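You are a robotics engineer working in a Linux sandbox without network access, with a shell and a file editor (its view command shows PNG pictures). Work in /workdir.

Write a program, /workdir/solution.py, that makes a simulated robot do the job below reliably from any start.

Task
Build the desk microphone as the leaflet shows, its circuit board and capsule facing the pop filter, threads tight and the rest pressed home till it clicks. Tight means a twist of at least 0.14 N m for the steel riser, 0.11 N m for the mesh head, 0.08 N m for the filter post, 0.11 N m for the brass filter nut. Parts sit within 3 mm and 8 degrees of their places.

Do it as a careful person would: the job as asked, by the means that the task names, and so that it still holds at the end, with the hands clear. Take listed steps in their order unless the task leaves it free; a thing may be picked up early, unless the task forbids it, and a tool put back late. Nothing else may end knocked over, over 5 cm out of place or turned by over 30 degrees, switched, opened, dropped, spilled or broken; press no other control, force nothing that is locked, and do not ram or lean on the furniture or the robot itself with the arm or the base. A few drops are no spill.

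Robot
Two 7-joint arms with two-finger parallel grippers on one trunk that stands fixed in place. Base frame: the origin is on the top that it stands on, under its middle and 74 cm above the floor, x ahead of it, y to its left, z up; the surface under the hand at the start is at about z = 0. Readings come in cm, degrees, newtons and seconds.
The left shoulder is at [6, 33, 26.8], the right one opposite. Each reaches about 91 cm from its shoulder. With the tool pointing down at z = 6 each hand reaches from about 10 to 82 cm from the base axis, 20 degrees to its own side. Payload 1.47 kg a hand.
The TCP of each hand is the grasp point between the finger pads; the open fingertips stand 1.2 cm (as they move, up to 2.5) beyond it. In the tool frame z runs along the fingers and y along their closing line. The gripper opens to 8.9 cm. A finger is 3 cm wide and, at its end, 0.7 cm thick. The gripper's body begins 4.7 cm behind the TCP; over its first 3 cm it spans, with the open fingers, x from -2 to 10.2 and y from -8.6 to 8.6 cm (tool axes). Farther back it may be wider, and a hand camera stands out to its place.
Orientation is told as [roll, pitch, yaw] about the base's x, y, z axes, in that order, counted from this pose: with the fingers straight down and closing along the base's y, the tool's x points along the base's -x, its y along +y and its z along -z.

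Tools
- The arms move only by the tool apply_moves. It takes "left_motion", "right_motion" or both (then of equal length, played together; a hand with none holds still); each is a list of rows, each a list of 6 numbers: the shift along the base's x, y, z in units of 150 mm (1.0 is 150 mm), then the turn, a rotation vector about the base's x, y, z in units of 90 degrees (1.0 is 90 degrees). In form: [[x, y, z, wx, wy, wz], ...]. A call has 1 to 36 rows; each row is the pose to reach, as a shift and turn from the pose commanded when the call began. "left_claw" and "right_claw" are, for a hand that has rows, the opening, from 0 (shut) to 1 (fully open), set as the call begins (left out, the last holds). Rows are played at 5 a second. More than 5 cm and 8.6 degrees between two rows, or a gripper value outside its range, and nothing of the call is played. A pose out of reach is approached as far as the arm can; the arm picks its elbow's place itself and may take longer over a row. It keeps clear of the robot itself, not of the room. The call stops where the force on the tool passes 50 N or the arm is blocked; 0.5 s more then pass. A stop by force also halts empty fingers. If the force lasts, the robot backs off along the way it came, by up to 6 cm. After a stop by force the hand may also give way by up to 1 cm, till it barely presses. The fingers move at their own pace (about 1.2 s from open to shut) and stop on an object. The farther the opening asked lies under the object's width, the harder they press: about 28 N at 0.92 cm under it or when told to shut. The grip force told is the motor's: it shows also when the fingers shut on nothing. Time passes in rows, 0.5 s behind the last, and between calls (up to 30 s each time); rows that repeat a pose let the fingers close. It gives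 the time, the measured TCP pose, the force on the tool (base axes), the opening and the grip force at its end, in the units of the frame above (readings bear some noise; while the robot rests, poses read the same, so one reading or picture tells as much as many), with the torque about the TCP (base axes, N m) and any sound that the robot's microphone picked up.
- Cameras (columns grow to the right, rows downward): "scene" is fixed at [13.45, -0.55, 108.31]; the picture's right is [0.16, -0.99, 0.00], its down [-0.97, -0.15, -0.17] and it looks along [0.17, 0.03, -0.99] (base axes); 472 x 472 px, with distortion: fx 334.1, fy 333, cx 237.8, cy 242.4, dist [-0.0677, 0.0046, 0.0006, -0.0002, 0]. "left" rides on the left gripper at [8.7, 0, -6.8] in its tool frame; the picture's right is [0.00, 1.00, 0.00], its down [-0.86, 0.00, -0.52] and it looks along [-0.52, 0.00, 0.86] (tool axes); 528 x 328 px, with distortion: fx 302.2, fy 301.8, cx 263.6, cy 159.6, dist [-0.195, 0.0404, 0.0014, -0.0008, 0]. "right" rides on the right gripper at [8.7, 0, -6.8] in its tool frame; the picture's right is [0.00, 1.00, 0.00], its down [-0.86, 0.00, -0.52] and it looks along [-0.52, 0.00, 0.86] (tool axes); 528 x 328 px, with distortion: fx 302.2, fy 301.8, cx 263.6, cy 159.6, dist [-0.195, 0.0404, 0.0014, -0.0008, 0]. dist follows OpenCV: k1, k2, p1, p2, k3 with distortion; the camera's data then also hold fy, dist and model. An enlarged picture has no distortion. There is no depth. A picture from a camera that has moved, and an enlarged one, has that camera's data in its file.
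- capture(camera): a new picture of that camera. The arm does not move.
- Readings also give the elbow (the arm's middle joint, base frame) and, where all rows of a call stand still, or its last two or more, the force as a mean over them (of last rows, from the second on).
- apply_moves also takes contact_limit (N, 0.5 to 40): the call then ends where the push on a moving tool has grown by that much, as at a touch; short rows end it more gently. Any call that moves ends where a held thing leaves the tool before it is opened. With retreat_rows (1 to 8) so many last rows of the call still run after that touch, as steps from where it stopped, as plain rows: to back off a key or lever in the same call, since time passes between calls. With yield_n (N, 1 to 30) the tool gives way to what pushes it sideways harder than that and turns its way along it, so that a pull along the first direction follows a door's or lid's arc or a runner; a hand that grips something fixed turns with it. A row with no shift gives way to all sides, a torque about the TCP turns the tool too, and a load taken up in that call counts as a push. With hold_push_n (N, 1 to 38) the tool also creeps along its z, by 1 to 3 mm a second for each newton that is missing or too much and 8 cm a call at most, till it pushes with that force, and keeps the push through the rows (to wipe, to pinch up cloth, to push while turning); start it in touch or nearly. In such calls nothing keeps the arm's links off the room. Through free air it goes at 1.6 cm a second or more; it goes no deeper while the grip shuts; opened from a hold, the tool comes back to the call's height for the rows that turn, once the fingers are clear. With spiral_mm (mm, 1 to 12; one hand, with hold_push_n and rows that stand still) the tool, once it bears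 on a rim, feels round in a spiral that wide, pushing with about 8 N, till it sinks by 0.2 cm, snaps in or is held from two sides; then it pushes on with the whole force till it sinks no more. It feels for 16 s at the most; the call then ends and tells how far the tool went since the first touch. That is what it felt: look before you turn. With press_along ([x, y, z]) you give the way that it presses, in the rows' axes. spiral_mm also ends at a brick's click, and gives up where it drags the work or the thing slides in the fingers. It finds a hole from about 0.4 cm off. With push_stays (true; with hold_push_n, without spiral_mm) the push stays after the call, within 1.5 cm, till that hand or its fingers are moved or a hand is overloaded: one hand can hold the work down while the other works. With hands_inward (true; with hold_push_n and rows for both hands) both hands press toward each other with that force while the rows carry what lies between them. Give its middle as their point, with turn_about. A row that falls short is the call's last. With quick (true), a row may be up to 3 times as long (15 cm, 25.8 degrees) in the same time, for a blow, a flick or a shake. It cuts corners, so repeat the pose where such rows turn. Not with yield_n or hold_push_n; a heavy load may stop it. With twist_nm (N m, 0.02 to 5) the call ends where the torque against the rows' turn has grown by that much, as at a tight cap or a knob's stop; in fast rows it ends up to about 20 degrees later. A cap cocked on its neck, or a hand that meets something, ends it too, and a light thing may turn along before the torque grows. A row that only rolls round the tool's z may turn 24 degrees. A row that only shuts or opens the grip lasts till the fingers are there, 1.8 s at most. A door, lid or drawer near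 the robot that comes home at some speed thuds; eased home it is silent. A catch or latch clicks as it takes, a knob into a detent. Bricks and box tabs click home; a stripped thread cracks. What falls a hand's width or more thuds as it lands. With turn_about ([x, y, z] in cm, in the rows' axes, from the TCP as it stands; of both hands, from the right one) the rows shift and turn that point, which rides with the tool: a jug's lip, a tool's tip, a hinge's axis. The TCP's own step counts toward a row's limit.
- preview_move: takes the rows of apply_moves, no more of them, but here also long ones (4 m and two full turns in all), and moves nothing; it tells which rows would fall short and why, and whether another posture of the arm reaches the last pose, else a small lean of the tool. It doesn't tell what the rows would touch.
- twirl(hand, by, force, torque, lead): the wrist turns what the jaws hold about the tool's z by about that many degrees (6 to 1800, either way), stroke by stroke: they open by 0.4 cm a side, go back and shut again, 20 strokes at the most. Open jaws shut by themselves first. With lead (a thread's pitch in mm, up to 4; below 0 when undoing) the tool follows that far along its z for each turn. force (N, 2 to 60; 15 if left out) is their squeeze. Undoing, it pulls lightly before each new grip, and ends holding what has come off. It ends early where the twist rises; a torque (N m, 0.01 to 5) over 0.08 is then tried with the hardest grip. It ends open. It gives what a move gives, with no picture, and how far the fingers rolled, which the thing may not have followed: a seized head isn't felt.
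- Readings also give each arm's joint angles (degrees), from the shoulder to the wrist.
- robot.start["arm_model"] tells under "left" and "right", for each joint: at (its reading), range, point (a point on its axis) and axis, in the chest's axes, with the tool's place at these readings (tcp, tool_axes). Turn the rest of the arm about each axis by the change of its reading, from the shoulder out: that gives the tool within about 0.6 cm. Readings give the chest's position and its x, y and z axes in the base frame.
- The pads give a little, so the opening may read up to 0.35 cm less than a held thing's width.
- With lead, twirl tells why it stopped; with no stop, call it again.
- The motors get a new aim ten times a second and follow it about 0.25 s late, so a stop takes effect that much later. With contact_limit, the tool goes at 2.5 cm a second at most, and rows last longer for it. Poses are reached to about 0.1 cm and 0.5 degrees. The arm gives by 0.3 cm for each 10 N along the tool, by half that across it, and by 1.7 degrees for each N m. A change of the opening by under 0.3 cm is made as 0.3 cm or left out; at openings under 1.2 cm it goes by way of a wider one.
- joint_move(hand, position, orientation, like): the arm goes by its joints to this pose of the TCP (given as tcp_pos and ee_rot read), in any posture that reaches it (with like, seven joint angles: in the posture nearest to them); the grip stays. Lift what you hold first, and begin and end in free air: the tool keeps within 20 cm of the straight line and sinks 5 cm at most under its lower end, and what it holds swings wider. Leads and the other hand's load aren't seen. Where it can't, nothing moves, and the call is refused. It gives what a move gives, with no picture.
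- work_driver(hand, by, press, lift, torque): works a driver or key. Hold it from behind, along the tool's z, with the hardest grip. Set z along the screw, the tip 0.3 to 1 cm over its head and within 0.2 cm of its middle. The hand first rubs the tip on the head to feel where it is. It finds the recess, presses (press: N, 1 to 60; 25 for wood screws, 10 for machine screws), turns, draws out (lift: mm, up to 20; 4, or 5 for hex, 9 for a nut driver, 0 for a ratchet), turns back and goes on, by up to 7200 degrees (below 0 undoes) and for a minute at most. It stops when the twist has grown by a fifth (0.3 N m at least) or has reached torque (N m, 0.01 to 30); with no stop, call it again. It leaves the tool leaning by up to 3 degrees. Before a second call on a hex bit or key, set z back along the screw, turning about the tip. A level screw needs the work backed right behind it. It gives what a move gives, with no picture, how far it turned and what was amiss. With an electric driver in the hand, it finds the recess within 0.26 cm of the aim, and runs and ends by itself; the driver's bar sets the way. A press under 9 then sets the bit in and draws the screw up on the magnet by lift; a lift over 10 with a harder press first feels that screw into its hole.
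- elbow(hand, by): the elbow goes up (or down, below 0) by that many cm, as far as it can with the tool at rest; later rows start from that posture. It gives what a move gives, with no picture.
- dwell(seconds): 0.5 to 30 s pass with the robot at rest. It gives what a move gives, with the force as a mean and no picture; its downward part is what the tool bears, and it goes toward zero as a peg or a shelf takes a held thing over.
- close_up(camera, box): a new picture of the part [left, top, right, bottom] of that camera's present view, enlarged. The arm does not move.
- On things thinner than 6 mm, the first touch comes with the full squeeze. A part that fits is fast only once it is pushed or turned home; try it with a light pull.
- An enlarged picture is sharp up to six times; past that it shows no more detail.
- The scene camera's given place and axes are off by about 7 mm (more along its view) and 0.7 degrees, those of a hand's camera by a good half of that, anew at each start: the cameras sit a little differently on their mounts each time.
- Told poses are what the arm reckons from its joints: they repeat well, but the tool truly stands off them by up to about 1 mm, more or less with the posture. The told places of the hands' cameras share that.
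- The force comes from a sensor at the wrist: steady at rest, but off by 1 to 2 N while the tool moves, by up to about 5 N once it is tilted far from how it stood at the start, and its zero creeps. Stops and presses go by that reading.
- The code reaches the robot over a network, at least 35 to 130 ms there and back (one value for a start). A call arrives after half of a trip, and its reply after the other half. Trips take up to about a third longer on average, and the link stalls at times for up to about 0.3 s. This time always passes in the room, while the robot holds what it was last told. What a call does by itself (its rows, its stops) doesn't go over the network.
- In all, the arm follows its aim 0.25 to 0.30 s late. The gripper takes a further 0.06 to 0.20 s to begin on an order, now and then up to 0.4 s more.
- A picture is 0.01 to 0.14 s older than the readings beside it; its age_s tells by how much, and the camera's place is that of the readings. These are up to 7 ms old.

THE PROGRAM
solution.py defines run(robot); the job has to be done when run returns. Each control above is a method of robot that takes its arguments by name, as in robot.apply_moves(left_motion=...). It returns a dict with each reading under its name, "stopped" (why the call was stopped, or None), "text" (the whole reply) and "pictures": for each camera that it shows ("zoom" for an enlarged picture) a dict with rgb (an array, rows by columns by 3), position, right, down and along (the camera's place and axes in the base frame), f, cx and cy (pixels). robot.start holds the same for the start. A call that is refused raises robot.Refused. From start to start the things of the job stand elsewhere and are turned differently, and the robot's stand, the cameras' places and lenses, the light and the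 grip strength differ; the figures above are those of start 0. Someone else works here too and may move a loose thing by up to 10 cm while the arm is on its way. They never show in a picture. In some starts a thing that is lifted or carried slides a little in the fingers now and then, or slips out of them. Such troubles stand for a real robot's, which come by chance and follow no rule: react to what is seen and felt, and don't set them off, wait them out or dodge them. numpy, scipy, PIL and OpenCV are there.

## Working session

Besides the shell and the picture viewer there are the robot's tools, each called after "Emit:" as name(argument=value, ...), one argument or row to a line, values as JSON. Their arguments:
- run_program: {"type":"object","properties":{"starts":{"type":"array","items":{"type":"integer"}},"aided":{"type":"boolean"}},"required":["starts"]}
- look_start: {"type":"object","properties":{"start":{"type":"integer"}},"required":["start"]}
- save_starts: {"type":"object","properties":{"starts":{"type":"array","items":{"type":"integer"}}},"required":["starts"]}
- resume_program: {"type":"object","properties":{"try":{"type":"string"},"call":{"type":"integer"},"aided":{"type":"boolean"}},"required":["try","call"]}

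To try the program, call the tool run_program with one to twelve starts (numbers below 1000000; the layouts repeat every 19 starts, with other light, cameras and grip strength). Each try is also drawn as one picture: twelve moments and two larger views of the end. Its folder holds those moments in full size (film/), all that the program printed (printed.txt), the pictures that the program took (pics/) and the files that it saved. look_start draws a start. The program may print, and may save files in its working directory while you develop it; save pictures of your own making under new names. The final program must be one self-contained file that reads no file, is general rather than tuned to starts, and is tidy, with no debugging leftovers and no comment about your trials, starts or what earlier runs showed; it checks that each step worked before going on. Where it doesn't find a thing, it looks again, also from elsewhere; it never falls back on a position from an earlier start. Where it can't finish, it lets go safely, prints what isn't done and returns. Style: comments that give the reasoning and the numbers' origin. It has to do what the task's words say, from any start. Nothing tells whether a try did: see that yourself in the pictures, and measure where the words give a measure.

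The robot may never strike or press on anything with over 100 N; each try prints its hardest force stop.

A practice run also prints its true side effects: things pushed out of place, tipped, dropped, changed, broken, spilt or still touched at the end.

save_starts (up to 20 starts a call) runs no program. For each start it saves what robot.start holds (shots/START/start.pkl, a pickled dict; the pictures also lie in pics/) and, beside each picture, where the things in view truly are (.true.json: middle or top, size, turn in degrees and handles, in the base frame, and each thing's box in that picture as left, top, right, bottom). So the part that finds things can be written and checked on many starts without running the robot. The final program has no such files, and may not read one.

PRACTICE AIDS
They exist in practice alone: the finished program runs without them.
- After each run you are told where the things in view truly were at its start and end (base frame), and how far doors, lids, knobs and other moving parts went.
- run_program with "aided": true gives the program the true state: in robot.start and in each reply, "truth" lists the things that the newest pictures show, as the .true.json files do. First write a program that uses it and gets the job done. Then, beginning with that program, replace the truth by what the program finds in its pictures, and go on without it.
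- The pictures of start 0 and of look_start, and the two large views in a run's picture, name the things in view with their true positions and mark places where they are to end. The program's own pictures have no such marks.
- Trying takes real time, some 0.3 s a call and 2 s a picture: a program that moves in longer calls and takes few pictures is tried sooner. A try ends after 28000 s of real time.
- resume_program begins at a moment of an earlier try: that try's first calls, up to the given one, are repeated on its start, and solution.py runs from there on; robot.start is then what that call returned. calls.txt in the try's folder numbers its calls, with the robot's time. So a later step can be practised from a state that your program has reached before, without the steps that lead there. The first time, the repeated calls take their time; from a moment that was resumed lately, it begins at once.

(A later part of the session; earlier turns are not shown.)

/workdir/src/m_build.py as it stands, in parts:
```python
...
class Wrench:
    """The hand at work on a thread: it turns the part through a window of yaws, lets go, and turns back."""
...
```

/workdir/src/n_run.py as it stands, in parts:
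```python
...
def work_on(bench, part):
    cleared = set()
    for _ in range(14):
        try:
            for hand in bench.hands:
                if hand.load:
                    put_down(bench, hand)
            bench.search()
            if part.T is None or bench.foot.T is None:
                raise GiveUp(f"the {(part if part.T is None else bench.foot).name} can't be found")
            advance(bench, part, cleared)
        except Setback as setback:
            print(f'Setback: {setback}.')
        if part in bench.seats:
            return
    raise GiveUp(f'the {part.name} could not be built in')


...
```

Emit:
run_program(
  starts=[0,1,2,3,4,5,6,7,8,9,10,11],
  aided=true,
)

```text
start 0: the program ran to its end; ended at 2703 s after 1840 calls; force stops 0; side effects: none; picture: runs/033_start0/film.png
truly, at the start (base frame, cm): cast microphone foot middle [40.1, 6.7, 1.4], turned 8.0 degrees; circuit board middle [22.9, 11.4, 2.0], turned -117.0 degrees; blue body sleeve middle [34.0, 32.1, 2.5], turned -63.0 degrees; red trim ring middle [11.4, -12.9, 0.3], turned 95.0 degrees; pop filter middle [39.6, -26.0, 3.9], turned 148.0 degrees; steel riser middle [20.9, 6.2, 1.1], turned 6.0 degrees; shock mount middle [35.5, 41.6, 1.3], turned 99.0 degrees; microphone frame middle [18.6, -2.4, 2.0], turned 58.0 degrees; copper capsule deck middle [27.2, -18.5, 1.4], turned -92.0 degrees; gold capsule middle [52.7, -20.6, 0.7], turned -24.0 degrees; mesh head middle [49.5, -9.1, 2.1], turned 176.0 degrees; filter post middle [57.5, -6.2, 7.2], turned -81.0 degrees; brass filter nut middle [35.0, -5.5, 0.7], turned -67.0 degrees; leaflet middle [65.6, 23.6, 13.3], turned -84.0 degrees; solder station heat knob middle [63.0, -49.1,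 2.8], turned to 0.0 degrees (shut 0.0, open 270.0)
truly, at the end (base frame, cm): cast microphone foot middle [39.9, 6.8, 1.4], turned 5.0 degrees; blue body sleeve middle [38.1, 5.6, 11.8], turned -58.0 degrees; red trim ring middle [38.1, 5.7, 14.9], turned 99.0 degrees; pop filter middle [45.8, 8.0, 17.7], turned 4.0 degrees; steel riser middle [38.1, 5.6, 4.1], turned -171.0 degrees; shock mount middle [38.1, 5.6, 6.9], turned 104.0 degrees; microphone frame middle [38.1, 5.6, 10.6], turned -175.0 degrees; copper capsule deck middle [38.1, 5.6, 15.3], turned -87.0 degrees; mesh head middle [38.1, 5.6, 17.9], turned -71.0 degrees; filter post middle [45.4, 11.9, 8.8], turned 37.0 degrees; brass filter nut middle [45.4, 11.9, 15.6], turned -117.0 degrees
truly, parts that move: solder station heat knob turns from 0 (shut) to 270 (open) degrees: 0 at the start, 0 to 0 on the way, 0 at the end

start 1: the program ran to its end; ended at 324 s after 165 calls; force stops 0; side effects: none; picture: runs/033_start1/film.png
truly, at the start (base frame, cm): cast microphone foot middle [42.6, 23.4, 1.4], turned 80.0 degrees; circuit board middle [40.4, 47.5, 2.0], turned 36.0 degrees; blue body sleeve middle [26.0, 57.3, 2.5], turned -3.0 degrees; red trim ring middle [53.2, 6.7, 0.3], turned -71.0 degrees; pop filter middle [43.4, 9.1, 3.9], turned 101.0 degrees; steel riser middle [48.3, 51.7, 1.1], turned 106.0 degrees; shock mount middle [30.0, 39.7, 1.3], turned -138.0 degrees; microphone frame middle [30.7, 4.3, 2.0], turned 83.0 degrees; copper capsule deck middle [27.4, 26.4, 1.4], turned 99.0 degrees; gold capsule middle [20.3, -5.8, 0.7], turned -163.0 degrees; mesh head middle [46.2, -14.7, 2.1], turned 142.0 degrees; filter post middle [36.9, -0.2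, 7.2], turned -83.0 degrees; leaflet middle [67.8, 33.6, 13.3], turned -88.0 degrees
truly, at the end (base frame, cm): cast microphone foot middle [42.6, 23.4, 1.4], turned 80.0 degrees; circuit board middle [41.0, 45.0, 2.0], turned 16.0 degrees; blue body sleeve middle [26.0, 57.3, 2.5], turned -3.0 degrees; red trim ring middle [50.0, 6.1, 0.3], turned 89.0 degrees; pop filter middle [20.1, 15.1, 3.9], turned 140.0 degrees; steel riser middle [48.3, 51.7, 1.1], turned 106.0 degrees; shock mount middle [30.0, 39.7, 1.3], turned -138.0 degrees; microphone frame middle [29.2, 5.7, 1.9], turned -67.0 degrees; copper capsule deck middle [41.0, -3.0, 1.4], turned 156.0 degrees; gold capsule middle [20.3, -5.8, 0.7], turned -163.0 degrees; mesh head middle [46.2, -14.7, 2.1], turned 142.0 degrees; filter post middle [32.0, -8.9, 7.2], turned 17.0 degrees; brass filter nut middle [23.2, -17.3, 0.7], turned 99.0 degrees
truly, parts that move: solder station heat knob turns from 0 (shut) to 270 (open) degrees: 0 at the start, 0 to 0 on the way, 0 at the end

start 2: the program ran to its end; ended at 2318 s after 1601 calls; force stops 0; side effects: dm filter is still touched; picture: runs/033_start2/film.png
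truly, at the start (base frame, cm): cast microphone foot middle [19.1, -13.2, 1.4], turned 15.0 degrees; circuit board middle [28.6, 7.8, 2.0], turned -63.0 degrees; blue body sleeve middle [33.1, 20.6, 2.5], turned 120.0 degrees; red trim ring middle [38.9, -48.4, 0.3], turned -51.0 degrees; pop filter middle [39.3, -0.6, 3.9], turned -100.0 degrees; shock mount middle [31.4, 30.9, 1.3], turned 39.0 degrees; microphone frame middle [43.4, -11.9, 2.0], turned -126.0 degrees; copper capsule deck middle [52.6, -7.0, 1.4], turned -47.0 degrees; gold capsule middle [22.7, -31.8, 0.7], turned 10.0 degrees; mesh head middle [34.4, -23.4, 2.1], turned -49.0 degrees; filter post middle [45.3, -20.3, 7.2], turned -53.0 degrees; brass filter nut middle [33.0, -13.7, 0.7], turned -132.0 degrees; solder station heat knob middle [58.0, -54.1, 2.8], turned to 0.0 degrees (shut 0.0, open 270.0); solder station middle [65.2, -60.2, 6.8], turned -100.0 degrees; leaflet middle [60.5, 20.1, 13.3], turned -86.0 degrees
truly, at the end (base frame, cm): cast microphone foot middle [19.0, -13.2, 1.4], turned 14.0 degrees; pop filter middle [-14.0, 61.6, 38.1], turned 35.0 degrees; steel riser middle [17.4, -14.6, 4.1], turned -45.0 degrees; shock mount middle [17.4, -14.6, 6.9], turned 53.0 degrees; microphone frame middle [17.4, -14.6, 10.6], turned 14.0 degrees; filter post middle [23.6, -7.3, 8.8], turned 31.0 degrees; brass filter nut middle [33.0, -13.7, 0.7], turned -132.0 degrees
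truly, parts that move: solder station heat knob turns from 0 (shut) to 270 (open) degrees: 0 at the start, 0 to 0 on the way, 0 at the end

start 3: the program ran to its end; ended at 617 s after 326 calls; force stops 0; side effects: none; picture: runs/033_start3/film.png
truly, at the start (base frame, cm): cast microphone foot middle [36.4, 3.0, 1.4], turned 11.0 degrees; circuit board middle [46.6, 22.0, 2.0], turned 3.0 degrees; blue body sleeve middle [40.7, 40.5, 2.5], turned 154.0 degrees; red trim ring middle [8.7, -5.5, 0.3], turned 137.0 degrees; pop filter middle [38.7, -19.4, 3.9], turned 115.0 degrees; steel riser middle [18.8, 11.3, 1.1], turned 11.0 degrees; shock mount middle [34.9, 29.5, 1.3], turned -44.0 degrees; microphone frame middle [20.8, -2.8, 2.0], turned 64.0 degrees; copper capsule deck middle [53.5, -4.2, 1.4], turned 50.0 degrees; gold capsule middle [39.6, -27.6, 0.7], turned 169.0 degrees; mesh head middle [61.8, -4.2, 2.1], turned 28.0 degrees; filter post middle [45.3, -9.3, 7.2], turned -94.0 degrees; brass filter nut middle [29.3, -10.9, 0.7], turned -114.0 degrees; leaflet middle [63.3, 29.1, 13.3], turned -96.0 degrees
truly, at the end (base frame, cm): cast microphone foot middle [36.2, 3.0, 1.4], turned 10.0 degrees; circuit board middle [46.6, 22.0, 2.0], turned 3.0 degrees; blue body sleeve middle [38.1, 45.1, 2.5], turned -66.0 degrees; red trim ring middle [8.7, -5.5, 0.3], turned 137.0 degrees; pop filter middle [32.2, -15.1, 3.9], turned -126.0 degrees; steel riser middle [34.5, 1.7, 4.1], turned 43.0 degrees; shock mount middle [34.5, 1.7, 6.9], turned -28.0 degrees; microphone frame middle [34.5, 1.7, 10.6], turned -170.0 degrees; copper capsule deck middle [47.2, -12.0, 1.4], turned -10.0 degrees; gold capsule middle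 [39.6, -27.6, 0.7], turned 169.0 degrees; mesh head middle [61.8, -4.2, 2.1], turned 28.0 degrees; filter post middle [20.2, 18.1, 7.2], turned -154.0 degrees; brass filter nut middle [19.9, -12.1, 0.7], turned -34.0 degrees
truly, parts that move: solder station heat knob turns from 0 (shut) to 270 (open) degrees: 0 at the start, 0 to 0 on the way, 0 at the end

start 4: the program ran to its end; ended at 3014 s after 1891 calls; force stops 0; side effects: none; picture: runs/033_start4/film.png
truly, at the start (base frame, cm): cast microphone foot middle [20.1, -3.8, 1.4], turned 119.0 degrees; circuit board middle [33.1, 5.0, 2.0], turned 164.0 degrees; blue body sleeve middle [38.3, 27.9, 2.5], turned 168.0 degrees; red trim ring middle [46.6, -23.3, 0.3], turned 134.0 degrees; pop filter middle [25.1, -37.6, 3.9], turned 0.0 degrees; steel riser middle [31.8, -27.8, 1.1], turned -71.0 degrees; shock mount middle [16.8, 23.9, 1.3], turned 42.0 degrees; microphone frame middle [39.9, -12.8, 2.0], turned 166.0 degrees; copper capsule deck middle [42.7, 10.4, 1.4], turned -59.0 degrees; gold capsule middle [54.8, -13.5, 0.7], turned 15.0 degrees; mesh head middle [15.2, -25.4, 2.1], turned 127.0 degrees; filter post middle [38.6, -20.9, 7.2], turned -59.0 degrees; brass filter nut middle [33.5, -18.9, 0.7], turned 89.0 degrees; leaflet middle [64.5, 14.1, 13.3], turned -101.0 degrees; solder station heat knob middle [63.0, -54.1, 2.8], turned to 0.0 degrees (shut 0.0, open 270.0); solder station middle [70.2, -60.2, 6.8], turned -100.0 degrees
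truly, at the end (base frame, cm): cast microphone foot middle [20.0, -4.0, 1.4], turned 118.0 degrees; blue body sleeve middle [21.7, -5.3, 11.8], turned -80.0 degrees; red trim ring middle [21.8, -5.3, 14.9], turned -110.0 degrees; pop filter middle [16.8, 0.3, 17.7], turned 108.0 degrees; steel riser middle [21.8, -5.3, 4.1], turned -80.0 degrees; shock mount middle [21.8, -5.3, 6.9], turned 160.0 degrees; microphone frame middle [21.8, -5.3, 10.6], turned 118.0 degrees; copper capsule deck middle [21.8, -5.3, 15.3], turned 59.0 degrees; gold capsule middle [21.8, -5.3, 17.8], turned -63.0 degrees; mesh head middle [21.8, -5.3, 17.9], turned -33.0 degrees; filter post middle [13.2, -1.0, 8.8], turned 78.0 degrees; brass filter nut middle [13.2, -1.0, 15.6], turned -107.0 degrees
truly, parts that move: solder station heat knob turns from 0 (shut) to 270 (open) degrees: 0 at the start, 0 to 0 on the way, 0 at the end

start 5: the program ran to its end; ended at 2662 s after 1739 calls; force stops 0; side effects: dm nut is still touched; picture: runs/033_start5/film.png
truly, at the start (base frame, cm): cast microphone foot middle [34.8, -1.1, 1.4], turned -88.0 degrees; circuit board middle [34.1, 21.0, 2.0], turned -62.0 degrees; blue body sleeve middle [21.2, 2.8, 2.5], turned 126.0 degrees; red trim ring middle [47.8, -2.2, 0.3], turned 153.0 degrees; pop filter middle [55.9, -16.3, 3.9], turned 141.0 degrees; steel riser middle [28.8, -14.8, 1.1], turned 154.0 degrees; shock mount middle [33.8, 31.0, 1.3], turned 74.0 degrees; microphone frame middle [44.3, -14.8, 2.0], turned 107.0 degrees; copper capsule deck middle [29.1, -36.4, 1.4], turned 9.0 degrees; gold capsule middle [42.5, -28.5, 0.7], turned -38.0 degrees; mesh head middle [56.2, -28.4, 2.1],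 turned -153.0 degrees; filter post middle [47.8, -22.1, 7.2], turned -103.0 degrees; brass filter nut middle [30.2, -24.7, 0.7], turned 72.0 degrees; leaflet middle [65.2, 18.3, 13.3], turned -96.0 degrees
truly, at the end (base frame, cm): cast microphone foot middle [34.6, -1.0, 1.4], turned -89.0 degrees; blue body sleeve middle [33.6, 0.9, 11.8], turned 137.0 degrees; red trim ring middle [33.6, 0.8, 14.9], turned 62.0 degrees; pop filter middle [34.9, -6.9, 17.1], turned -89.0 degrees; steel riser middle [33.6, 0.8, 4.1], turned -142.0 degrees; shock mount middle [33.6, 0.8, 6.9], turned -105.0 degrees; microphone frame middle [33.6, 0.8, 10.6], turned 91.0 degrees; copper capsule deck middle [33.6, 0.8, 15.3], turned -81.0 degrees; mesh head middle [33.6, 0.8, 17.9], turned 97.0 degrees; filter post middle [39.4, -6.8, 8.8], turned 93.0 degrees; brass filter nut middle [39.3, -6.5, 19.1], turned 101.0 degrees; leaflet middle [65.2, 18.3, 13.3], turned -96.0 degrees
truly, parts that move: solder station heat knob turns from 0 (shut) to 270 (open) degrees: 0 at the start, 0 to 0 on the way, 0 at the end

start 6: the program ran to its end; ended at 3000 s after 1982 calls; force stops 0; side effects: none; picture: runs/033_start6/film.png
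truly, at the start (base frame, cm): cast microphone foot middle [18.4, 7.6, 1.4], turned -161.0 degrees; circuit board middle [24.2, 21.8, 2.0], turned 67.0 degrees; blue body sleeve middle [28.7, 30.6, 2.5], turned 63.0 degrees; red trim ring middle [46.9, -9.2, 0.3], turned 116.0 degrees; pop filter middle [43.1, -39.6, 3.9], turned 118.0 degrees; steel riser middle [39.1, 9.4, 1.1], turned -175.0 degrees; shock mount middle [39.0, 22.3, 1.3], turned -25.0 degrees; microphone frame middle [9.8, -13.9, 2.0], turned -14.0 degrees; copper capsule deck middle [19.4, -8.5, 1.4], turned -56.0 degrees; gold capsule middle [37.4, -19.2, 0.7], turned -87.0 degrees; mesh head middle [35.9, -7.0, 2.1], turned 104.0 degrees; filter post middle [30.1, -14.9, 7.2], turned -100.0 degrees; brass filter nut middle [26.1, -40.5, 0.7], turned 115.0 degrees; leaflet middle [57.3, 23.0, 13.3], turned -88.0 degrees; solder station heat knob middle [53.0, -49.1, 2.8], turned to 0.0 degrees (shut 0.0, open 270.0); solder station middle [60.2, -55.2, 6.8], turned -100.0 degrees
truly, at the end (base frame, cm): cast microphone foot middle [18.3, 7.9, 1.4], turned -160.0 degrees; circuit board middle [19.7, 9.4, 11.8], turned -160.0 degrees; blue body sleeve middle [19.7, 9.5, 11.8], turned -97.0 degrees; red trim ring middle [19.8, 9.4, 14.9], turned -43.0 degrees; pop filter middle [12.9, 5.2, 17.7], turned -161.0 degrees; steel riser middle [19.7, 9.5, 4.1], turned -105.0 degrees; shock mount middle [19.7, 9.5, 6.9], turned 175.0 degrees; microphone frame middle [19.7, 9.5, 10.6], turned 21.0 degrees; copper capsule deck middle [19.7, 9.5, 15.3], turned 147.0 degrees; gold capsule middle [19.7, 9.5, 17.8], turned 20.0 degrees; mesh head middle [19.7, 9.5, 17.9], turned 86.0 degrees; filter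 post middle [14.3, 1.6, 8.8], turned 110.0 degrees; brass filter nut middle [14.3, 1.6, 15.6], turned 163.0 degrees
truly, parts that move: solder station heat knob turns from 0 (shut) to 270 (open) degrees: 0 at the start, 0 to 0 on the way, 0 at the end

start 7: the program ran to its end; ended at 2730 s after 1801 calls; force stops 0; side effects: none; picture: runs/033_start7/film.png
truly, at the start (base frame, cm): cast microphone foot middle [29.0, 16.2, 1.4], turned -24.0 degrees; circuit board middle [44.8, 26.9, 2.0], turned 104.0 degrees; blue body sleeve middle [24.4, 30.3, 2.5], turned 93.0 degrees; red trim ring middle [30.5, -15.1, 0.3], turned -19.0 degrees; pop filter middle [28.9, -4.7, 3.9], turned 111.0 degrees; steel riser middle [26.0, 45.9, 1.1], turned -91.0 degrees; shock mount middle [46.4, 36.7, 1.3], turned -135.0 degrees; microphone frame middle [35.0, 32.7, 2.0], turned -127.0 degrees; copper capsule deck middle [49.7, 16.4, 1.4], turned 107.0 degrees; gold capsule middle [40.3, -19.2, 0.7], turned -40.0 degrees; mesh head middle [48.8, -7.1, 2.1], turned 121.0 degrees; filter post middle [56.3, -2.3, 7.2], turned -53.0 degrees; brass filter nut middle [30.2, -29.3, 0.7], turned -127.0 degrees; solder station heat knob middle [63.0, -39.1, 2.8], turned to 0.0 degrees (shut 0.0, open 270.0); leaflet middle [66.1, 28.5, 13.3], turned -94.0 degrees; solder station middle [70.2, -45.2, 6.8], turned -100.0 degrees
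truly, at the end (base frame, cm): cast microphone foot middle [28.6, 16.2, 1.4], turned -27.0 degrees; blue body sleeve middle [26.4, 16.2, 11.8], turned 66.0 degrees; red trim ring middle [26.4, 16.2, 14.9], turned -47.0 degrees; pop filter middle [33.6, 14.6, 17.7], turned -38.0 degrees; steel riser middle [26.4, 16.2, 4.1], turned 173.0 degrees; shock mount middle [26.4, 16.2, 6.9], turned -163.0 degrees; microphone frame middle [26.4, 16.2, 10.6], turned -26.0 degrees; copper capsule deck middle [26.4, 16.2, 15.3], turned 80.0 degrees; mesh head middle [26.4, 16.2, 17.9], turned 115.0 degrees; filter post middle [35.9, 17.7, 8.8], turned -29.0 degrees; brass filter nut middle [35.9, 17.7, 15.6], turned -86.0 degrees
truly, parts that move: solder station heat knob turns from 0 (shut) to 270 (open) degrees: 0 at the start, 0 to 0 on the way, 0 at the end

start 8: the program ran to its end; ended at 682 s after 294 calls; force stops 0; side effects: none; picture: runs/033_start8/film.png
truly, at the start (base frame, cm): cast microphone foot middle [36.5, 10.7, 1.4], turned -107.0 degrees; circuit board middle [50.3, 44.7, 2.0], turned 59.0 degrees; blue body sleeve middle [35.1, 25.7, 2.5], turned -94.0 degrees; red trim ring middle [25.1, 26.5, 0.3], turned 70.0 degrees; pop filter middle [61.4, -11.4, 3.9], turned -34.0 degrees; steel riser middle [45.2, 37.8, 1.1], turned 2.0 degrees; shock mount middle [49.3, 53.7, 1.3], turned 77.0 degrees; microphone frame middle [43.3, 29.1, 2.0], turned 177.0 degrees; copper capsule deck middle [49.8, 4.5, 1.4], turned -177.0 degrees; gold capsule middle [53.7, -19.7, 0.7], turned 62.0 degrees; mesh head middle [34.8, -2.7, 2.1], turned -2.0 degrees; filter post middle [51.2, -1.6, 7.2], turned -67.0 degrees; brass filter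 nut middle [24.3, 6.1, 0.7], turned 103.0 degrees; leaflet middle [67.3, 30.7, 13.3], turned -88.0 degrees
truly, at the end (base frame, cm): cast microphone foot middle [36.4, 10.8, 1.4], turned -107.0 degrees; circuit board middle [43.9, 42.0, 2.0], turned 179.0 degrees; red trim ring middle [22.5, 22.6, 0.3], turned 150.0 degrees; pop filter middle [61.4, -11.4, 3.9], turned -34.0 degrees; steel riser middle [36.1, 12.9, 4.1], turned 50.0 degrees; shock mount middle [49.3, 53.7, 1.3], turned 77.0 degrees; microphone frame middle [44.0, 29.9, 1.9], turned 26.0 degrees; copper capsule deck middle [52.9, 2.9, 1.4], turned 83.0 degrees; gold capsule middle [53.7, -19.7, 0.7], turned 62.0 degrees; mesh head middle [32.2, -8.7, 2.1], turned 47.0 degrees; filter post middle [19.9, -15.0, 7.2], turned 152.0 degrees; brass filter nut middle [20.0, -2.9, 0.7], turned 124.0 degrees
truly, parts that move: solder station heat knob turns from 0 (shut) to 270 (open) degrees: 0 at the start, 0 to 0 on the way, 0 at the end

start 9: the program ran to its end; ended at 1567 s after 907 calls; force stops 0; side effects: none; picture: runs/033_start9/film.png
truly, at the start (base frame, cm): cast microphone foot middle [17.3, -13.1, 1.4], turned -12.0 degrees; circuit board middle [32.5, 8.3, 2.0], turned -14.0 degrees; blue body sleeve middle [44.7, 40.3, 2.5], turned 61.0 degrees; red trim ring middle [21.7, -26.6, 0.3], turned -137.0 degrees; pop filter middle [24.4, -34.9, 3.9], turned -74.0 degrees; steel riser middle [45.6, -14.3, 1.1], turned 86.0 degrees; shock mount middle [18.6, 14.7, 1.3], turned 78.0 degrees; microphone frame middle [11.5, 0.6, 2.0], turned -86.0 degrees; copper capsule deck middle [11.4, -25.3, 1.4], turned 85.0 degrees; gold capsule middle [44.5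, -32.2, 0.7], turned -129.0 degrees; mesh head middle [27.5, -46.9, 2.1], turned -44.0 degrees; filter post middle [41.9, -24.8, 7.2], turned -74.0 degrees; brass filter nut middle [30.5, -18.2, 0.7], turned -62.0 degrees; leaflet middle [63.2, 10.6, 13.3], turned -90.0 degrees; solder station heat knob middle [58.0, -54.1, 2.8], turned to 0.0 degrees (shut 0.0, open 270.0); solder station middle [65.2, -60.2, 6.8], turned -100.0 degrees
truly, at the end (base frame, cm): cast microphone foot middle [17.2, -13.3, 1.4], turned -12.0 degrees; circuit board middle [15.1, -13.8, 11.8], turned 169.0 degrees; blue body sleeve middle [15.1, -13.8, 11.8], turned 50.0 degrees; red trim ring middle [23.1, 8.9, 0.3], turned 22.0 degrees; pop filter middle [38.0, -3.1, 3.9], turned -154.0 degrees; steel riser middle [15.1, -13.9, 4.1], turned -134.0 degrees; shock mount middle [15.1, -13.9, 6.9], turned 65.0 degrees; copper capsule deck middle [11.4, -25.3, 1.4], turned 85.0 degrees; gold capsule middle [44.6, -32.2, 0.7], turned -118.0 degrees; mesh head middle [27.5, -46.9, 2.1], turned -44.0 degrees; filter post middle [31.9, 23.8, 7.2], turned 87.0 degrees; brass filter nut middle [41.1, 8.9, 0.7], turned 58.0 degrees
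truly, parts that move: solder station heat knob turns from 0 (shut) to 270 (open) degrees: 0 at the start, 0 to 0 on the way, 0 at the end

start 10: the program ran to its end; ended at 2830 s after 1946 calls; force stops 0; side effects: none; picture: runs/033_start10/film.png
truly, at the start (base frame, cm): cast microphone foot middle [28.2, 2.2, 1.4], turned -106.0 degrees; circuit board middle [33.9, 36.4, 2.0], turned -161.0 degrees; blue body sleeve middle [27.7, 43.7, 2.5], turned -161.0 degrees; red trim ring middle [17.5, -43.0, 0.3], turned 28.0 degrees; pop filter middle [49.8, -2.5, 3.9], turned -164.0 degrees; steel riser middle [15.7, 25.8, 1.1], turned -159.0 degrees; shock mount middle [38.8, 20.3, 1.3], turned 71.0 degrees; microphone frame middle [24.0, 19.7, 2.0], turned -57.0 degrees; copper capsule deck middle [25.7, -32.0, 1.4], turned -88.0 degrees; gold capsule middle [43.0, -35.9, 0.7], turned -169.0 degrees; mesh head middle [14.5, -11.0, 2.1], turned 86.0 degrees; filter post middle [39.0, -14.7, 7.2], turned -80.0 degrees; brass filter nut middle [29.2, -25.1, 0.7], turned -172.0 degrees; solder station heat knob middle [58.0, -49.1, 2.8], turned to 0.0 degrees (shut 0.0, open 270.0); solder station middle [65.2, -55.2, 6.8], turned -100.0 degrees; leaflet middle [61.5, 28.3, 13.3], turned -91.0 degrees
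truly, at the end (base frame, cm): cast microphone foot middle [28.2, 2.3, 1.4], turned -108.0 degrees; blue body sleeve middle [27.8, 4.4, 11.8], turned 91.0 degrees; red trim ring middle [27.8, 4.4, 14.9], turned -79.0 degrees; pop filter middle [27.4, -2.8, 17.7], turned -121.0 degrees; steel riser middle [27.8, 4.5, 4.1], turned 42.0 degrees; shock mount middle [27.8, 4.5, 6.9], turned -36.0 degrees; microphone frame middle [27.8, 4.5, 10.6], turned 72.0 degrees; copper capsule deck middle [27.8, 4.5, 15.3], turned 104.0 degrees; mesh head middle [27.8, 4.5, 17.9], turned 29.0 degrees; filter post middle [30.8, -4.7, 8.8], turned -87.0 degrees; brass filter nut middle [30.8, -4.7, 15.6], turned -41.0 degrees
truly, parts that move: solder station heat knob turns from 0 (shut) to 270 (open) degrees: 0 at the start, 0 to 0 on the way, 0 at the end

start 11: the program ran to its end; ended at 2921 s after 2019 calls; force stops 0; side effects: none; picture: runs/033_start11/film.png
truly, at the start (base frame, cm): cast microphone foot middle [17.1, 9.2, 1.4], turned 160.0 degrees; circuit board middle [44.0, 16.5, 2.0], turned -58.0 degrees; blue body sleeve middle [39.5, 32.4, 2.5], turned -42.0 degrees; red trim ring middle [36.6, -8.8, 0.3], turned 144.0 degrees; pop filter middle [10.4, -20.5, 3.9], turned -160.0 degrees; steel riser middle [31.6, 26.8, 1.1], turned -151.0 degrees; shock mount middle [21.5, -9.5, 1.3], turned 135.0 degrees; microphone frame middle [47.3, 5.3, 2.0], turned 74.0 degrees; copper capsule deck middle [34.5, 0.6, 1.4], turned -24.0 degrees; gold capsule middle [36.4, -33.2, 0.7], turned 172.0 degrees; mesh head middle [55.9, -16.1, 2.1], turned -14.0 degrees; filter post middle [42.8, -16.6, 7.2], turned -124.0 degrees; brass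 filter nut middle [29.8, -20.0, 0.7], turned 11.0 degrees; leaflet middle [67.2, 14.4, 13.3], turned -89.0 degrees; solder station heat knob middle [63.0, -54.1, 2.8], turned to 0.0 degrees (shut 0.0, open 270.0); solder station middle [70.2, -60.2, 6.8], turned -100.0 degrees
truly, at the end (base frame, cm): cast microphone foot middle [17.1, 9.2, 1.4], turned 159.0 degrees; blue body sleeve middle [19.2, 9.5, 11.8], turned 117.0 degrees; red trim ring middle [19.2, 9.5, 14.9], turned -59.0 degrees; pop filter middle [12.2, 10.1, 17.7], turned 142.0 degrees; shock mount middle [19.2, 9.5, 6.9], turned -66.0 degrees; microphone frame middle [19.2, 9.5, 10.6], turned -21.0 degrees; copper capsule deck middle [19.2, 9.5, 15.3], turned 135.0 degrees; mesh head middle [19.2, 9.5, 17.9], turned -9.0 degrees; filter post middle [9.9, 7.1, 8.8], turned 36.0 degrees; brass filter nut middle [9.9, 7.1, 15.6], turned 111.0 degrees
truly, parts that move: solder station heat knob turns from 0 (shut) to 270 (open) degrees: 0 at the start, 0 to 0 on the way, 0 at the end
```

```bash
cd /workdir
for s in 0 1 2 3 4 5 6 7 8 9 10 11; do echo "== $s"; grep -E "##|MOVES|HEARD|STOP|CRASH|END|filter_error" runs/033_start$s/log.txt | grep -v "snap True" | sed -e 's/## //; s/Setback: //; s/np.float64//g' | cut -c1-135; done
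```

```text
== 0
[487 679s] riser False turned 1746 twist 0.0
[673 998s]    STOP stopped in row 8 (right hand): the held thing left the tool; the commanded pose is now the measured one put_down/car
[674 1000s] the capsule slipped out of the fingers.
[1356 1970s] head False turned 1780 twist 0.0
[1598 2320s] post False turned 1815 twist 0.0
[1827 2684s]    filter_error -11.0 (-13.0, 0)
[1830 2690s]    MOVES filter [44.9, 8.1, 17.7] -> [45.8, 8.1, 17.7] tilt 0 build_in/square_filter
[1835 2694s]    filter_error -0.4 (-1.0, 0)
[1838 2698s] a move of the left arm was refused (row 1 steps farther than a row can; nothing moved).
[1840 2703s] END real 2682 s cpu 79 s 119 views
== 1
[163 313s] Not done: there is no way to take the riser.
[165 324s] END real 486 s cpu 67 s 42 views
== 2
[78 134s]    HEARD heard: thud build_in/carry
[78 134s]    STOP stopped in row 28 (left hand): the held thing left the tool; the commanded pose is now the measured one build_in/carr
[79 136s] the riser slipped out of the fingers.
[512 710s] riser False turned 1755 twist 0.0
[1354 1932s] head False turned 1778 twist 0.0
[1586 2258s] post False turned 1797 twist 0.0
[1599 2281s] there is no way to carry the filter.
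[1599 2281s] there is no way to carry the filter.
[1599 2281s] there is no way to carry the filter.
[1599 2281s] there is no way to carry the filter.
[1599 2281s] there is no way to carry the filter.
[1599 2281s] there is no way to carry the filter.
[1599 2281s] there is no way to carry the filter.
[1599 2281s] there is no way to carry the filter.
[1599 2281s] there is no way to carry the filter.
[1599 2281s] there is no way to carry the filter.
[1599 2281s] there is no way to carry the filter.
[1599 2281s] there is no way to carry the filter.
[1599 2281s] there is no way to carry the filter.
[1599 2281s] there is no way to carry the filter.
[1599 2281s] Not done: the filter could not be built in.
[1600 2314s]    MOVES filter [39.4, -0.6, 3.9] -> [39.3, -0.6, 33.3] tilt 1 park/withdraw
[1601 2318s]    MOVES filter [39.3, -0.6, 33.3] -> [-14.0, 61.6, 38.1] tilt 1 park
[1601 2318s] END real 2463 s cpu 167 s 106 views
== 3
[118 215s] a move of the right arm was refused (row 1 steps farther than a row can; nothing moved).
[128 237s]    MOVES mount [34.9, 29.5, 1.3] -> [33.9, 35.0, 1.3] tilt 0 take
[129 238s] the hand met something on its way to the mount.
[135 244s] the mount has been moved.
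[324 610s] Not done: there is no way to take the board.
[326 617s] END real 716 s cpu 70 s 69 views
== 4
[400 688s] riser True turned 1359 twist 0.0
[492 868s]    MOVES sleeve [38.2, 28.2, 2.5] -> [37.9, 28.6, 2.5] tilt 0 put_down/let_go
[587 1037s]    STOP stopped in row 6 (left hand): the held thing left the tool; the commanded pose is now the measured one build_in/car
[588 1039s] the deck slipped out of the fingers.
[1346 2170s] head False turned 1780 twist 0.0
[1581 2522s] post False turned 1797 twist 0.0
[1714 2744s]    MOVES filter [17.0, 1.2, 17.1] -> [17.2, 0.9, 17.1] tilt 10 build_in/run_down
[1857 2966s]    filter_error -9.6 (-9.0, 0)
[1860 2972s]    MOVES filter [16.8, 0.4, 17.7] -> [16.6, 0.8, 17.7] tilt 0 build_in/square_filter
[1865 2976s]    filter_error -1.0 (-1.0, 0)
[1870 2985s]    MOVES filter [16.6, 0.9, 17.7] -> [16.8, 0.4, 17.7] tilt 0 build_in/draw_up
[1884 3003s] nut True turned 2452 twist 0.04
[1889 3007s]    filter_error -11.5 (-10.0, 0)
[1891 3014s] END real 3151 s cpu 167 s 205 views
== 5
[589 926s] riser False turned 1755 twist 0.0
[1454 2234s] head False turned 1775 twist 0.0
[1697 2584s] post False turned 1809 twist 0.0
[1739 2662s] the foot isn't where it was.
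[1739 2662s] CRASH Traceback (most recent call last):
[1739 2662s] END real 2757 s cpu 160 s 123 views
== 6
[551 856s] riser False turned 1756 twist 0.0
[696 1107s]    MOVES deck [19.4, -8.5, 1.4] -> [24.9, -15.8, 1.4] tilt 0 take
[699 1112s] the jaws missed the deck.
[705 1118s] the deck has been moved.
[765 1220s]    MOVES sleeve [19.8, 9.5, 11.7] -> [19.6, 9.8, 11.8] tilt 1 build_in/press
[765 1220s] deck snap False
[1452 2201s] head False turned 1779 twist 0.0
[1684 2530s] post False turned 1792 twist 0.0
[1969 2979s]    filter_error -11.1 (-12.0, 0)
[1972 2986s]    MOVES filter [13.6, 5.4, 17.7] -> [13.0, 5.2, 17.7] tilt 0 build_in/square_filter
[1977 2990s]    filter_error -0.4 (-1.0, 0)
[1980 2993s] a move of the right arm was refused (row 1 steps farther than a row can; nothing moved).
[1982 3000s] END real 3073 s cpu 124 s 138 views
== 7
[80 136s]    MOVES riser [29.1, 44.9, 1.1] -> [28.8, 51.9, 1.1] tilt 90 take
[83 141s] the jaws missed the riser.
[91 148s] the riser has been moved.
[537 781s] riser False turned 1753 twist 0.0
[1259 1908s] head True turned 1588 twist 0.0
[1491 2250s] post False turned 1806 twist 0.02
[1767 2682s]    filter_error -9.1 (-9.0, 0)
[1770 2689s]    MOVES filter [33.7, 14.5, 17.7] -> [34.2, 14.3, 17.7] tilt 0 build_in/square_filter
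[1775 2693s]    filter_error -0.7 (0.0, 0)
[1781 2702s]    MOVES filter [34.2, 14.2, 17.7] -> [33.9, 14.4, 17.7] tilt 0 build_in/draw_up
[1782 2703s]    MOVES filter [33.9, 14.4, 17.7] -> [33.6, 14.6, 17.7] tilt 0 build_in/draw_up
[1794 2719s] nut True turned 2519 twist 0.05
[1799 2723s]    filter_error -11.4 (-11.0, 0)
[1801 2730s] END real 2716 s cpu 99 s 138 views
== 8
[138 251s] a move of the left arm was refused (row 1 steps farther than a row can; nothing moved).
[273 598s] a move of the right arm was refused (it found no way there; nothing moved).
[275 616s] the right arm can't take the ring that way.
[277 630s] the right arm can't take the ring that way.
[279 646s] the right arm can't take the ring that way.
[290 676s]    STOP stopped in row 14 (right hand): the held thing left the tool; the commanded pose is now the measured one put_down/ca
[291 678s] the ring slipped out of the fingers.
[292 680s] the right arm didn't get to where it was sent.
[293 681s] the right arm didn't get to where it was sent.
[293 681s] Not done: the mount could not be built in.
[294 682s] CRASH Traceback (most recent call last):
[294 682s] END real 891 s cpu 192 s 62 views
== 9
[111 226s] a move of the right arm was refused (it found no way there; nothing moved).
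[649 1060s] riser False turned 1756 twist 0.0
[729 1216s] the frame lies otherwise than it seemed.
[821 1375s] the left arm can't take the deck that way.
[844 1428s] the left arm can't take the ring that way.
[846 1434s] the left arm can't take the ring that way.
[905 1559s] Not done: there is no way to take the deck.
[907 1566s] END real 1483 s cpu 137 s 149 views
== 10
[50 77s] the right arm can't take the riser that way.
[515 712s] riser False turned 1753 twist 0.0
[583 832s] the frame has shifted in the fingers.
[1441 2094s] head False turned 1778 twist 0.0
[1673 2414s] post False turned 1805 twist 0.0
[1912 2785s]    filter_error -14.6 (-13.0, 0)
[1915 2792s]    MOVES filter [27.4, -2.8, 17.7] -> [27.1, -3.6, 17.7] tilt 0 build_in/square_filter
[1920 2796s]    filter_error -0.3 (0.0, 0)
[1928 2806s]    MOVES filter [27.2, -3.1, 17.7] -> [27.4, -2.8, 17.7] tilt 0 build_in/draw_up
[1939 2820s] nut True turned 2365 twist 0.04
[1944 2823s]    filter_error -10.8 (-13.0, 0)
[1946 2830s] END real 2820 s cpu 100 s 134 views
== 11
[493 679s] riser False turned 1760 twist 0.0
[533 746s] the left arm can't take the frame that way.
[1381 1995s] head False turned 1778 twist 0.0
[1624 2333s] post False turned 1773 twist 0.02
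[1982 2872s]    filter_error -15.1 (-17.0, 0)
[1985 2878s]    MOVES filter [12.2, 10.1, 17.7] -> [11.3, 10.6, 17.7] tilt 0 build_in/square_filter
[1990 2882s]    filter_error -0.7 (-1.0, 0)
[1995 2889s]    MOVES filter [11.3, 10.6, 17.7] -> [11.7, 10.4, 17.7] tilt 0 build_in/draw_up
[1996 2891s]    MOVES filter [11.7, 10.4, 17.7] -> [12.2, 10.1, 17.7] tilt 0 build_in/draw_up
[2012 2911s] nut True turned 2473 twist 0.06
[2017 2914s]    filter_error -15.0 (-17.0, 0)
[2019 2921s] END real 2928 s cpu 88 s 129 views
```

```bash
cd /workdir && grep -E "run_down|draw_up|regrip" runs/033_start0/detail.txt | cut -c1-200 | sed -e 's/stopped in row/row/' | sed -n '22,60p' | cut -d' ' -f1,3-
```

```text
[110 regrip a l 1 {'left_claw': 0.36} [38.61  5.26  5.49] [ -0.1   0.  -32.4] F [-0.2 -0.3  0.3] tz 0.0 w 3.2 | [38.3, 5.5, 4.2] 42.0 0 
[111 regrip a l 10 {} [38.18  5.99  5.42] [  0.4   0.3 118.5] F [ 0.  -0.6  0.1] tz 0.0 w 3.2 | [38.3, 5.5, 4.2] 42.0 0 
[112 regrip a l 1 {'left_claw': 0.0} [38.09  5.95  5.43] [  0.5   0.2 118.4] F [-2.6 -1.   0.9] tz -0.03 w 2.16 | [38.3, 5.5, 4.2] 42.0 0 
[113 run_down a l 20 {'hold_push_n': 3, 'twist_nm': 0.05} [38.73  5.3   5.38] [  0.    0.1 -22.8] F [0.5 0.3 1. ] tz -0.02 w 2.16 | [38.3, 5.5, 4.2] -99.0 0 row 19 (left hand): the to
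[114 regrip a l 1 {'left_claw': 0.36} [38.73  5.31  5.37] [  0.    0.1 -22.8] F [-0.3  0.5 -0.3] tz 0.0 w 3.2 | [38.3, 5.5, 4.2] -99.0 0 
[115 regrip a l 10 {} [38.2   5.61  5.61] [  0.1  -0.2 118.4] F [0.  0.2 0.3] tz 0.0 w 3.2 | [38.3, 5.5, 4.2] -99.0 0 
[116 regrip a l 1 {'left_claw': 0.0} [38.23  5.63  5.61] [  0.1  -0.2 118.5] F [0.  0.  0.4] tz 0.02 w 2.16 | [38.3, 5.5, 4.2] -99.0 0 
[117 draw_up a l 3 {} [38.24  5.63  5.61] [  0.1  -0.2 115.8] F [ 0.  -0.1  0. ] tz 0.01 w 2.16 | [38.3, 5.5, 4.2] -102.0 0 
[118 draw_up a l 3 {} [38.24  5.64  5.6 ] [  0.1  -0.2 113.3] F [0.4 0.  0.4] tz -0.01 w 2.16 | [38.3, 5.5, 4.1] -104.0 0 
[119 draw_up a l 3 {} [38.25  5.64  5.6 ] [  0.1  -0.2 110.6] F [ 0.6 -0.3  0.2] tz 0.02 w 2.16 | [38.3, 5.5, 4.1] -107.0 0 
[120 draw_up a l 3 {} [38.25  5.64  5.6 ] [  0.1  -0.2 107.9] F [0.2 0.1 0.2] tz -0.01 w 2.16 | [38.3, 5.5, 4.1] -110.0 0 
[121 draw_up a l 3 {} [38.27  5.61  5.6 ] [  0.1  -0.2 105.4] F [0.6 0.1 0.1] tz 0.0 w 2.16 | [38.3, 5.5, 4.1] -112.0 0 
[122 draw_up a l 3 {} [38.27  5.61  5.6 ] [  0.1  -0.1 103. ] F [ 0.5 -0.2  0.1] tz 0.01 w 2.16 | [38.3, 5.5, 4.1] -115.0 0 
[123 draw_up a l 3 {} [38.28  5.61  5.6 ] [  0.1  -0.1 100.4] F [ 0.  -0.3  0.2] tz -0.01 w 2.16 | [38.3, 5.5, 4.1] -117.0 0 
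[124 draw_up a l 3 {} [38.28  5.62  5.6 ] [ 0.  -0.1 97.7] F [ 2.6 -0.4  0.4] tz 0.02 w 2.16 | [38.3, 5.5, 4.1] -120.0 0 
[125 draw_up a l 3 {} [38.29  5.62  5.6 ] [ 0.  -0.1 95.1] F [ 2.8 -0.3 -0.1] tz 0.0 w 2.16 | [38.3, 5.5, 4.1] -122.0 0 
[126 draw_up a l 3 {} [38.29  5.62  5.6 ] [ 0.  -0.1 92.7] F [3.2 0.  0.2] tz 0.02 w 2.16 | [38.3, 5.5, 4.1] -125.0 0 
[127 draw_up a l 3 {} [38.3   5.62  5.6 ] [ 0.  -0.1 90.3] F [3.4 0.3 0.1] tz 0.02 w 2.16 | [38.3, 5.5, 4.1] -127.0 0 
[128 draw_up a l 3 {} [38.3   5.62  5.6 ] [ 0.  -0.1 87.5] F [ 2.9  0.2 -0.1] tz 0.02 w 2.16 | [38.3, 5.5, 4.1] -130.0 0 
[129 draw_up a l 3 {} [38.31  5.62  5.6 ] [ 0.   0.  85.2] F [2.7 0.  0. ] tz 0.02 w 2.16 | [38.3, 5.5, 4.1] -132.0 0 
[130 draw_up a l 3 {} [38.32  5.62  5.6 ] [ 0.   0.  82.4] F [ 2.4 -0.3 -0.1] tz 0.02 w 2.16 | [38.3, 5.5, 4.1] -135.0 0 
[131 draw_up a l 3 {} [38.32  5.62  5.6 ] [ 0.   0.  79.9] F [2.9 0.  0.2] tz 0.02 w 2.16 | [38.3, 5.5, 4.1] -138.0 0 
[132 draw_up a l 3 {} [38.32  5.63  5.6 ] [ 0.   0.  77.5] F [3.2 0.  0.3] tz 0.03 w 2.16 | [38.3, 5.5, 4.1] -140.0 0 
[133 draw_up a l 3 {} [38.32  5.62  5.6 ] [ 0.   0.  74.8] F [3.2 0.4 0.1] tz 0.05 w 2.16 | [38.3, 5.5, 4.1] -143.0 0 
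[134 draw_up a l 3 {} [38.33  5.62  5.6 ] [ 0.   0.  72.2] F [ 3.2  0.2 -0.1] tz 0.08 w 2.16 | [38.3, 5.5, 4.1] -145.0 0 
[135 regrip a l 1 {'left_claw': 0.36} [38.22  5.62  5.61] [ 0.   0.  72.2] F [ 0.  -0.2  0.1] tz 0.0 w 3.2 | [38.3, 5.5, 4.1] -145.0 0 
[136 regrip a l 6 {} [38.24  5.7   5.57] [  0.2  -0.2 118. ] F [ 0.  -0.6  0. ] tz 0.0 w 3.2 | [38.3, 5.5, 4.1] -145.0 0 
[137 regrip a l 1 {'left_claw': 0.0} [38.2   5.68  5.57] [  0.3  -0.2 118. ] F [-1.4 -1.3  0.1] tz 0.01 w 2.16 | [38.3, 5.5, 4.1] -145.0 0 
[138 run_down a l 20 {'hold_push_n': 3, 'twist_nm': 0.05} [38.2   5.68  5.57] [  0.2  -0.1 115.9] F [-0.6 -0.3  0.3] tz -0.07 w 2.16 | [38.3, 5.5, 4.1] -147.0 0 row 2 (left hand): the
[139 regrip a l 1 {'left_claw': 0.36} [38.2   5.68  5.57] [  0.2  -0.1 115.9] F [0.1 0.2 0.2] tz 0.01 w 3.2 | [38.3, 5.5, 4.1] -147.0 0 
[140 regrip a l 4 {} [38.2   5.69  5.57] [  0.2  -0.1 118.1] F [ 0.  -0.3 -0.2] tz 0.0 w 3.2 | [38.3, 5.5, 4.1] -147.0 0 
[141 regrip a l 1 {'left_claw': 0.0} [38.19  5.68  5.56] [  0.2  -0.1 118.1] F [-0.2 -0.4 -0.1] tz 0.01 w 2.2 | [38.3, 5.5, 4.1] -147.0 0 
[142 draw_up a l 3 {} [38.19  5.69  5.56] [  0.   0. 116.] F [ 0.2 -0.2  0.3] tz 0.11 w 2.2 | [38.2, 5.5, 4.1] -149.0 0 
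[143 draw_up a l 3 {} [38.2   5.69  5.56] [  0.    0.1 113.3] F [ 0.5  0.2 -0.1] tz 0.11 w 2.2 | [38.3, 5.5, 4.1] -152.0 0 
[144 draw_up a l 3 {} [38.21  5.69  5.56] [  0.    0.1 110.9] F [ 0.4 -0.4 -0.3] tz 0.15 w 2.2 | [38.3, 5.5, 4.1] -154.0 0 
[145 draw_up a l 3 {} [38.22  5.7   5.56] [  0.    0.1 108.4] F [ 0.4 -0.4 -0.6] tz 0.19 w 2.2 | [38.3, 5.5, 4.1] -157.0 0 
[146 draw_up a l 3 {} [38.23  5.71  5.56] [  0.1   0.  105.6] F [-0.2  2.   1. ] tz 0.19 w 2.16 | [38.3, 5.5, 4.1] -158.0 0 
[147 draw_up a l 3 {} [38.24  5.7   5.56] [  0.    0.  103.5] F [ 1.4  1.9 -0.2] tz 0.21 w 2.16 | [38.3, 5.5, 4.1] -159.0 0 
[148 draw_up a l 3 {} [38.24  5.71  5.56] [  0.    0.1 100.7] F [2.1 2.3 0.1] tz 0.25 w 2.16 | [38.3, 5.5, 4.1] -161.0 0 
```

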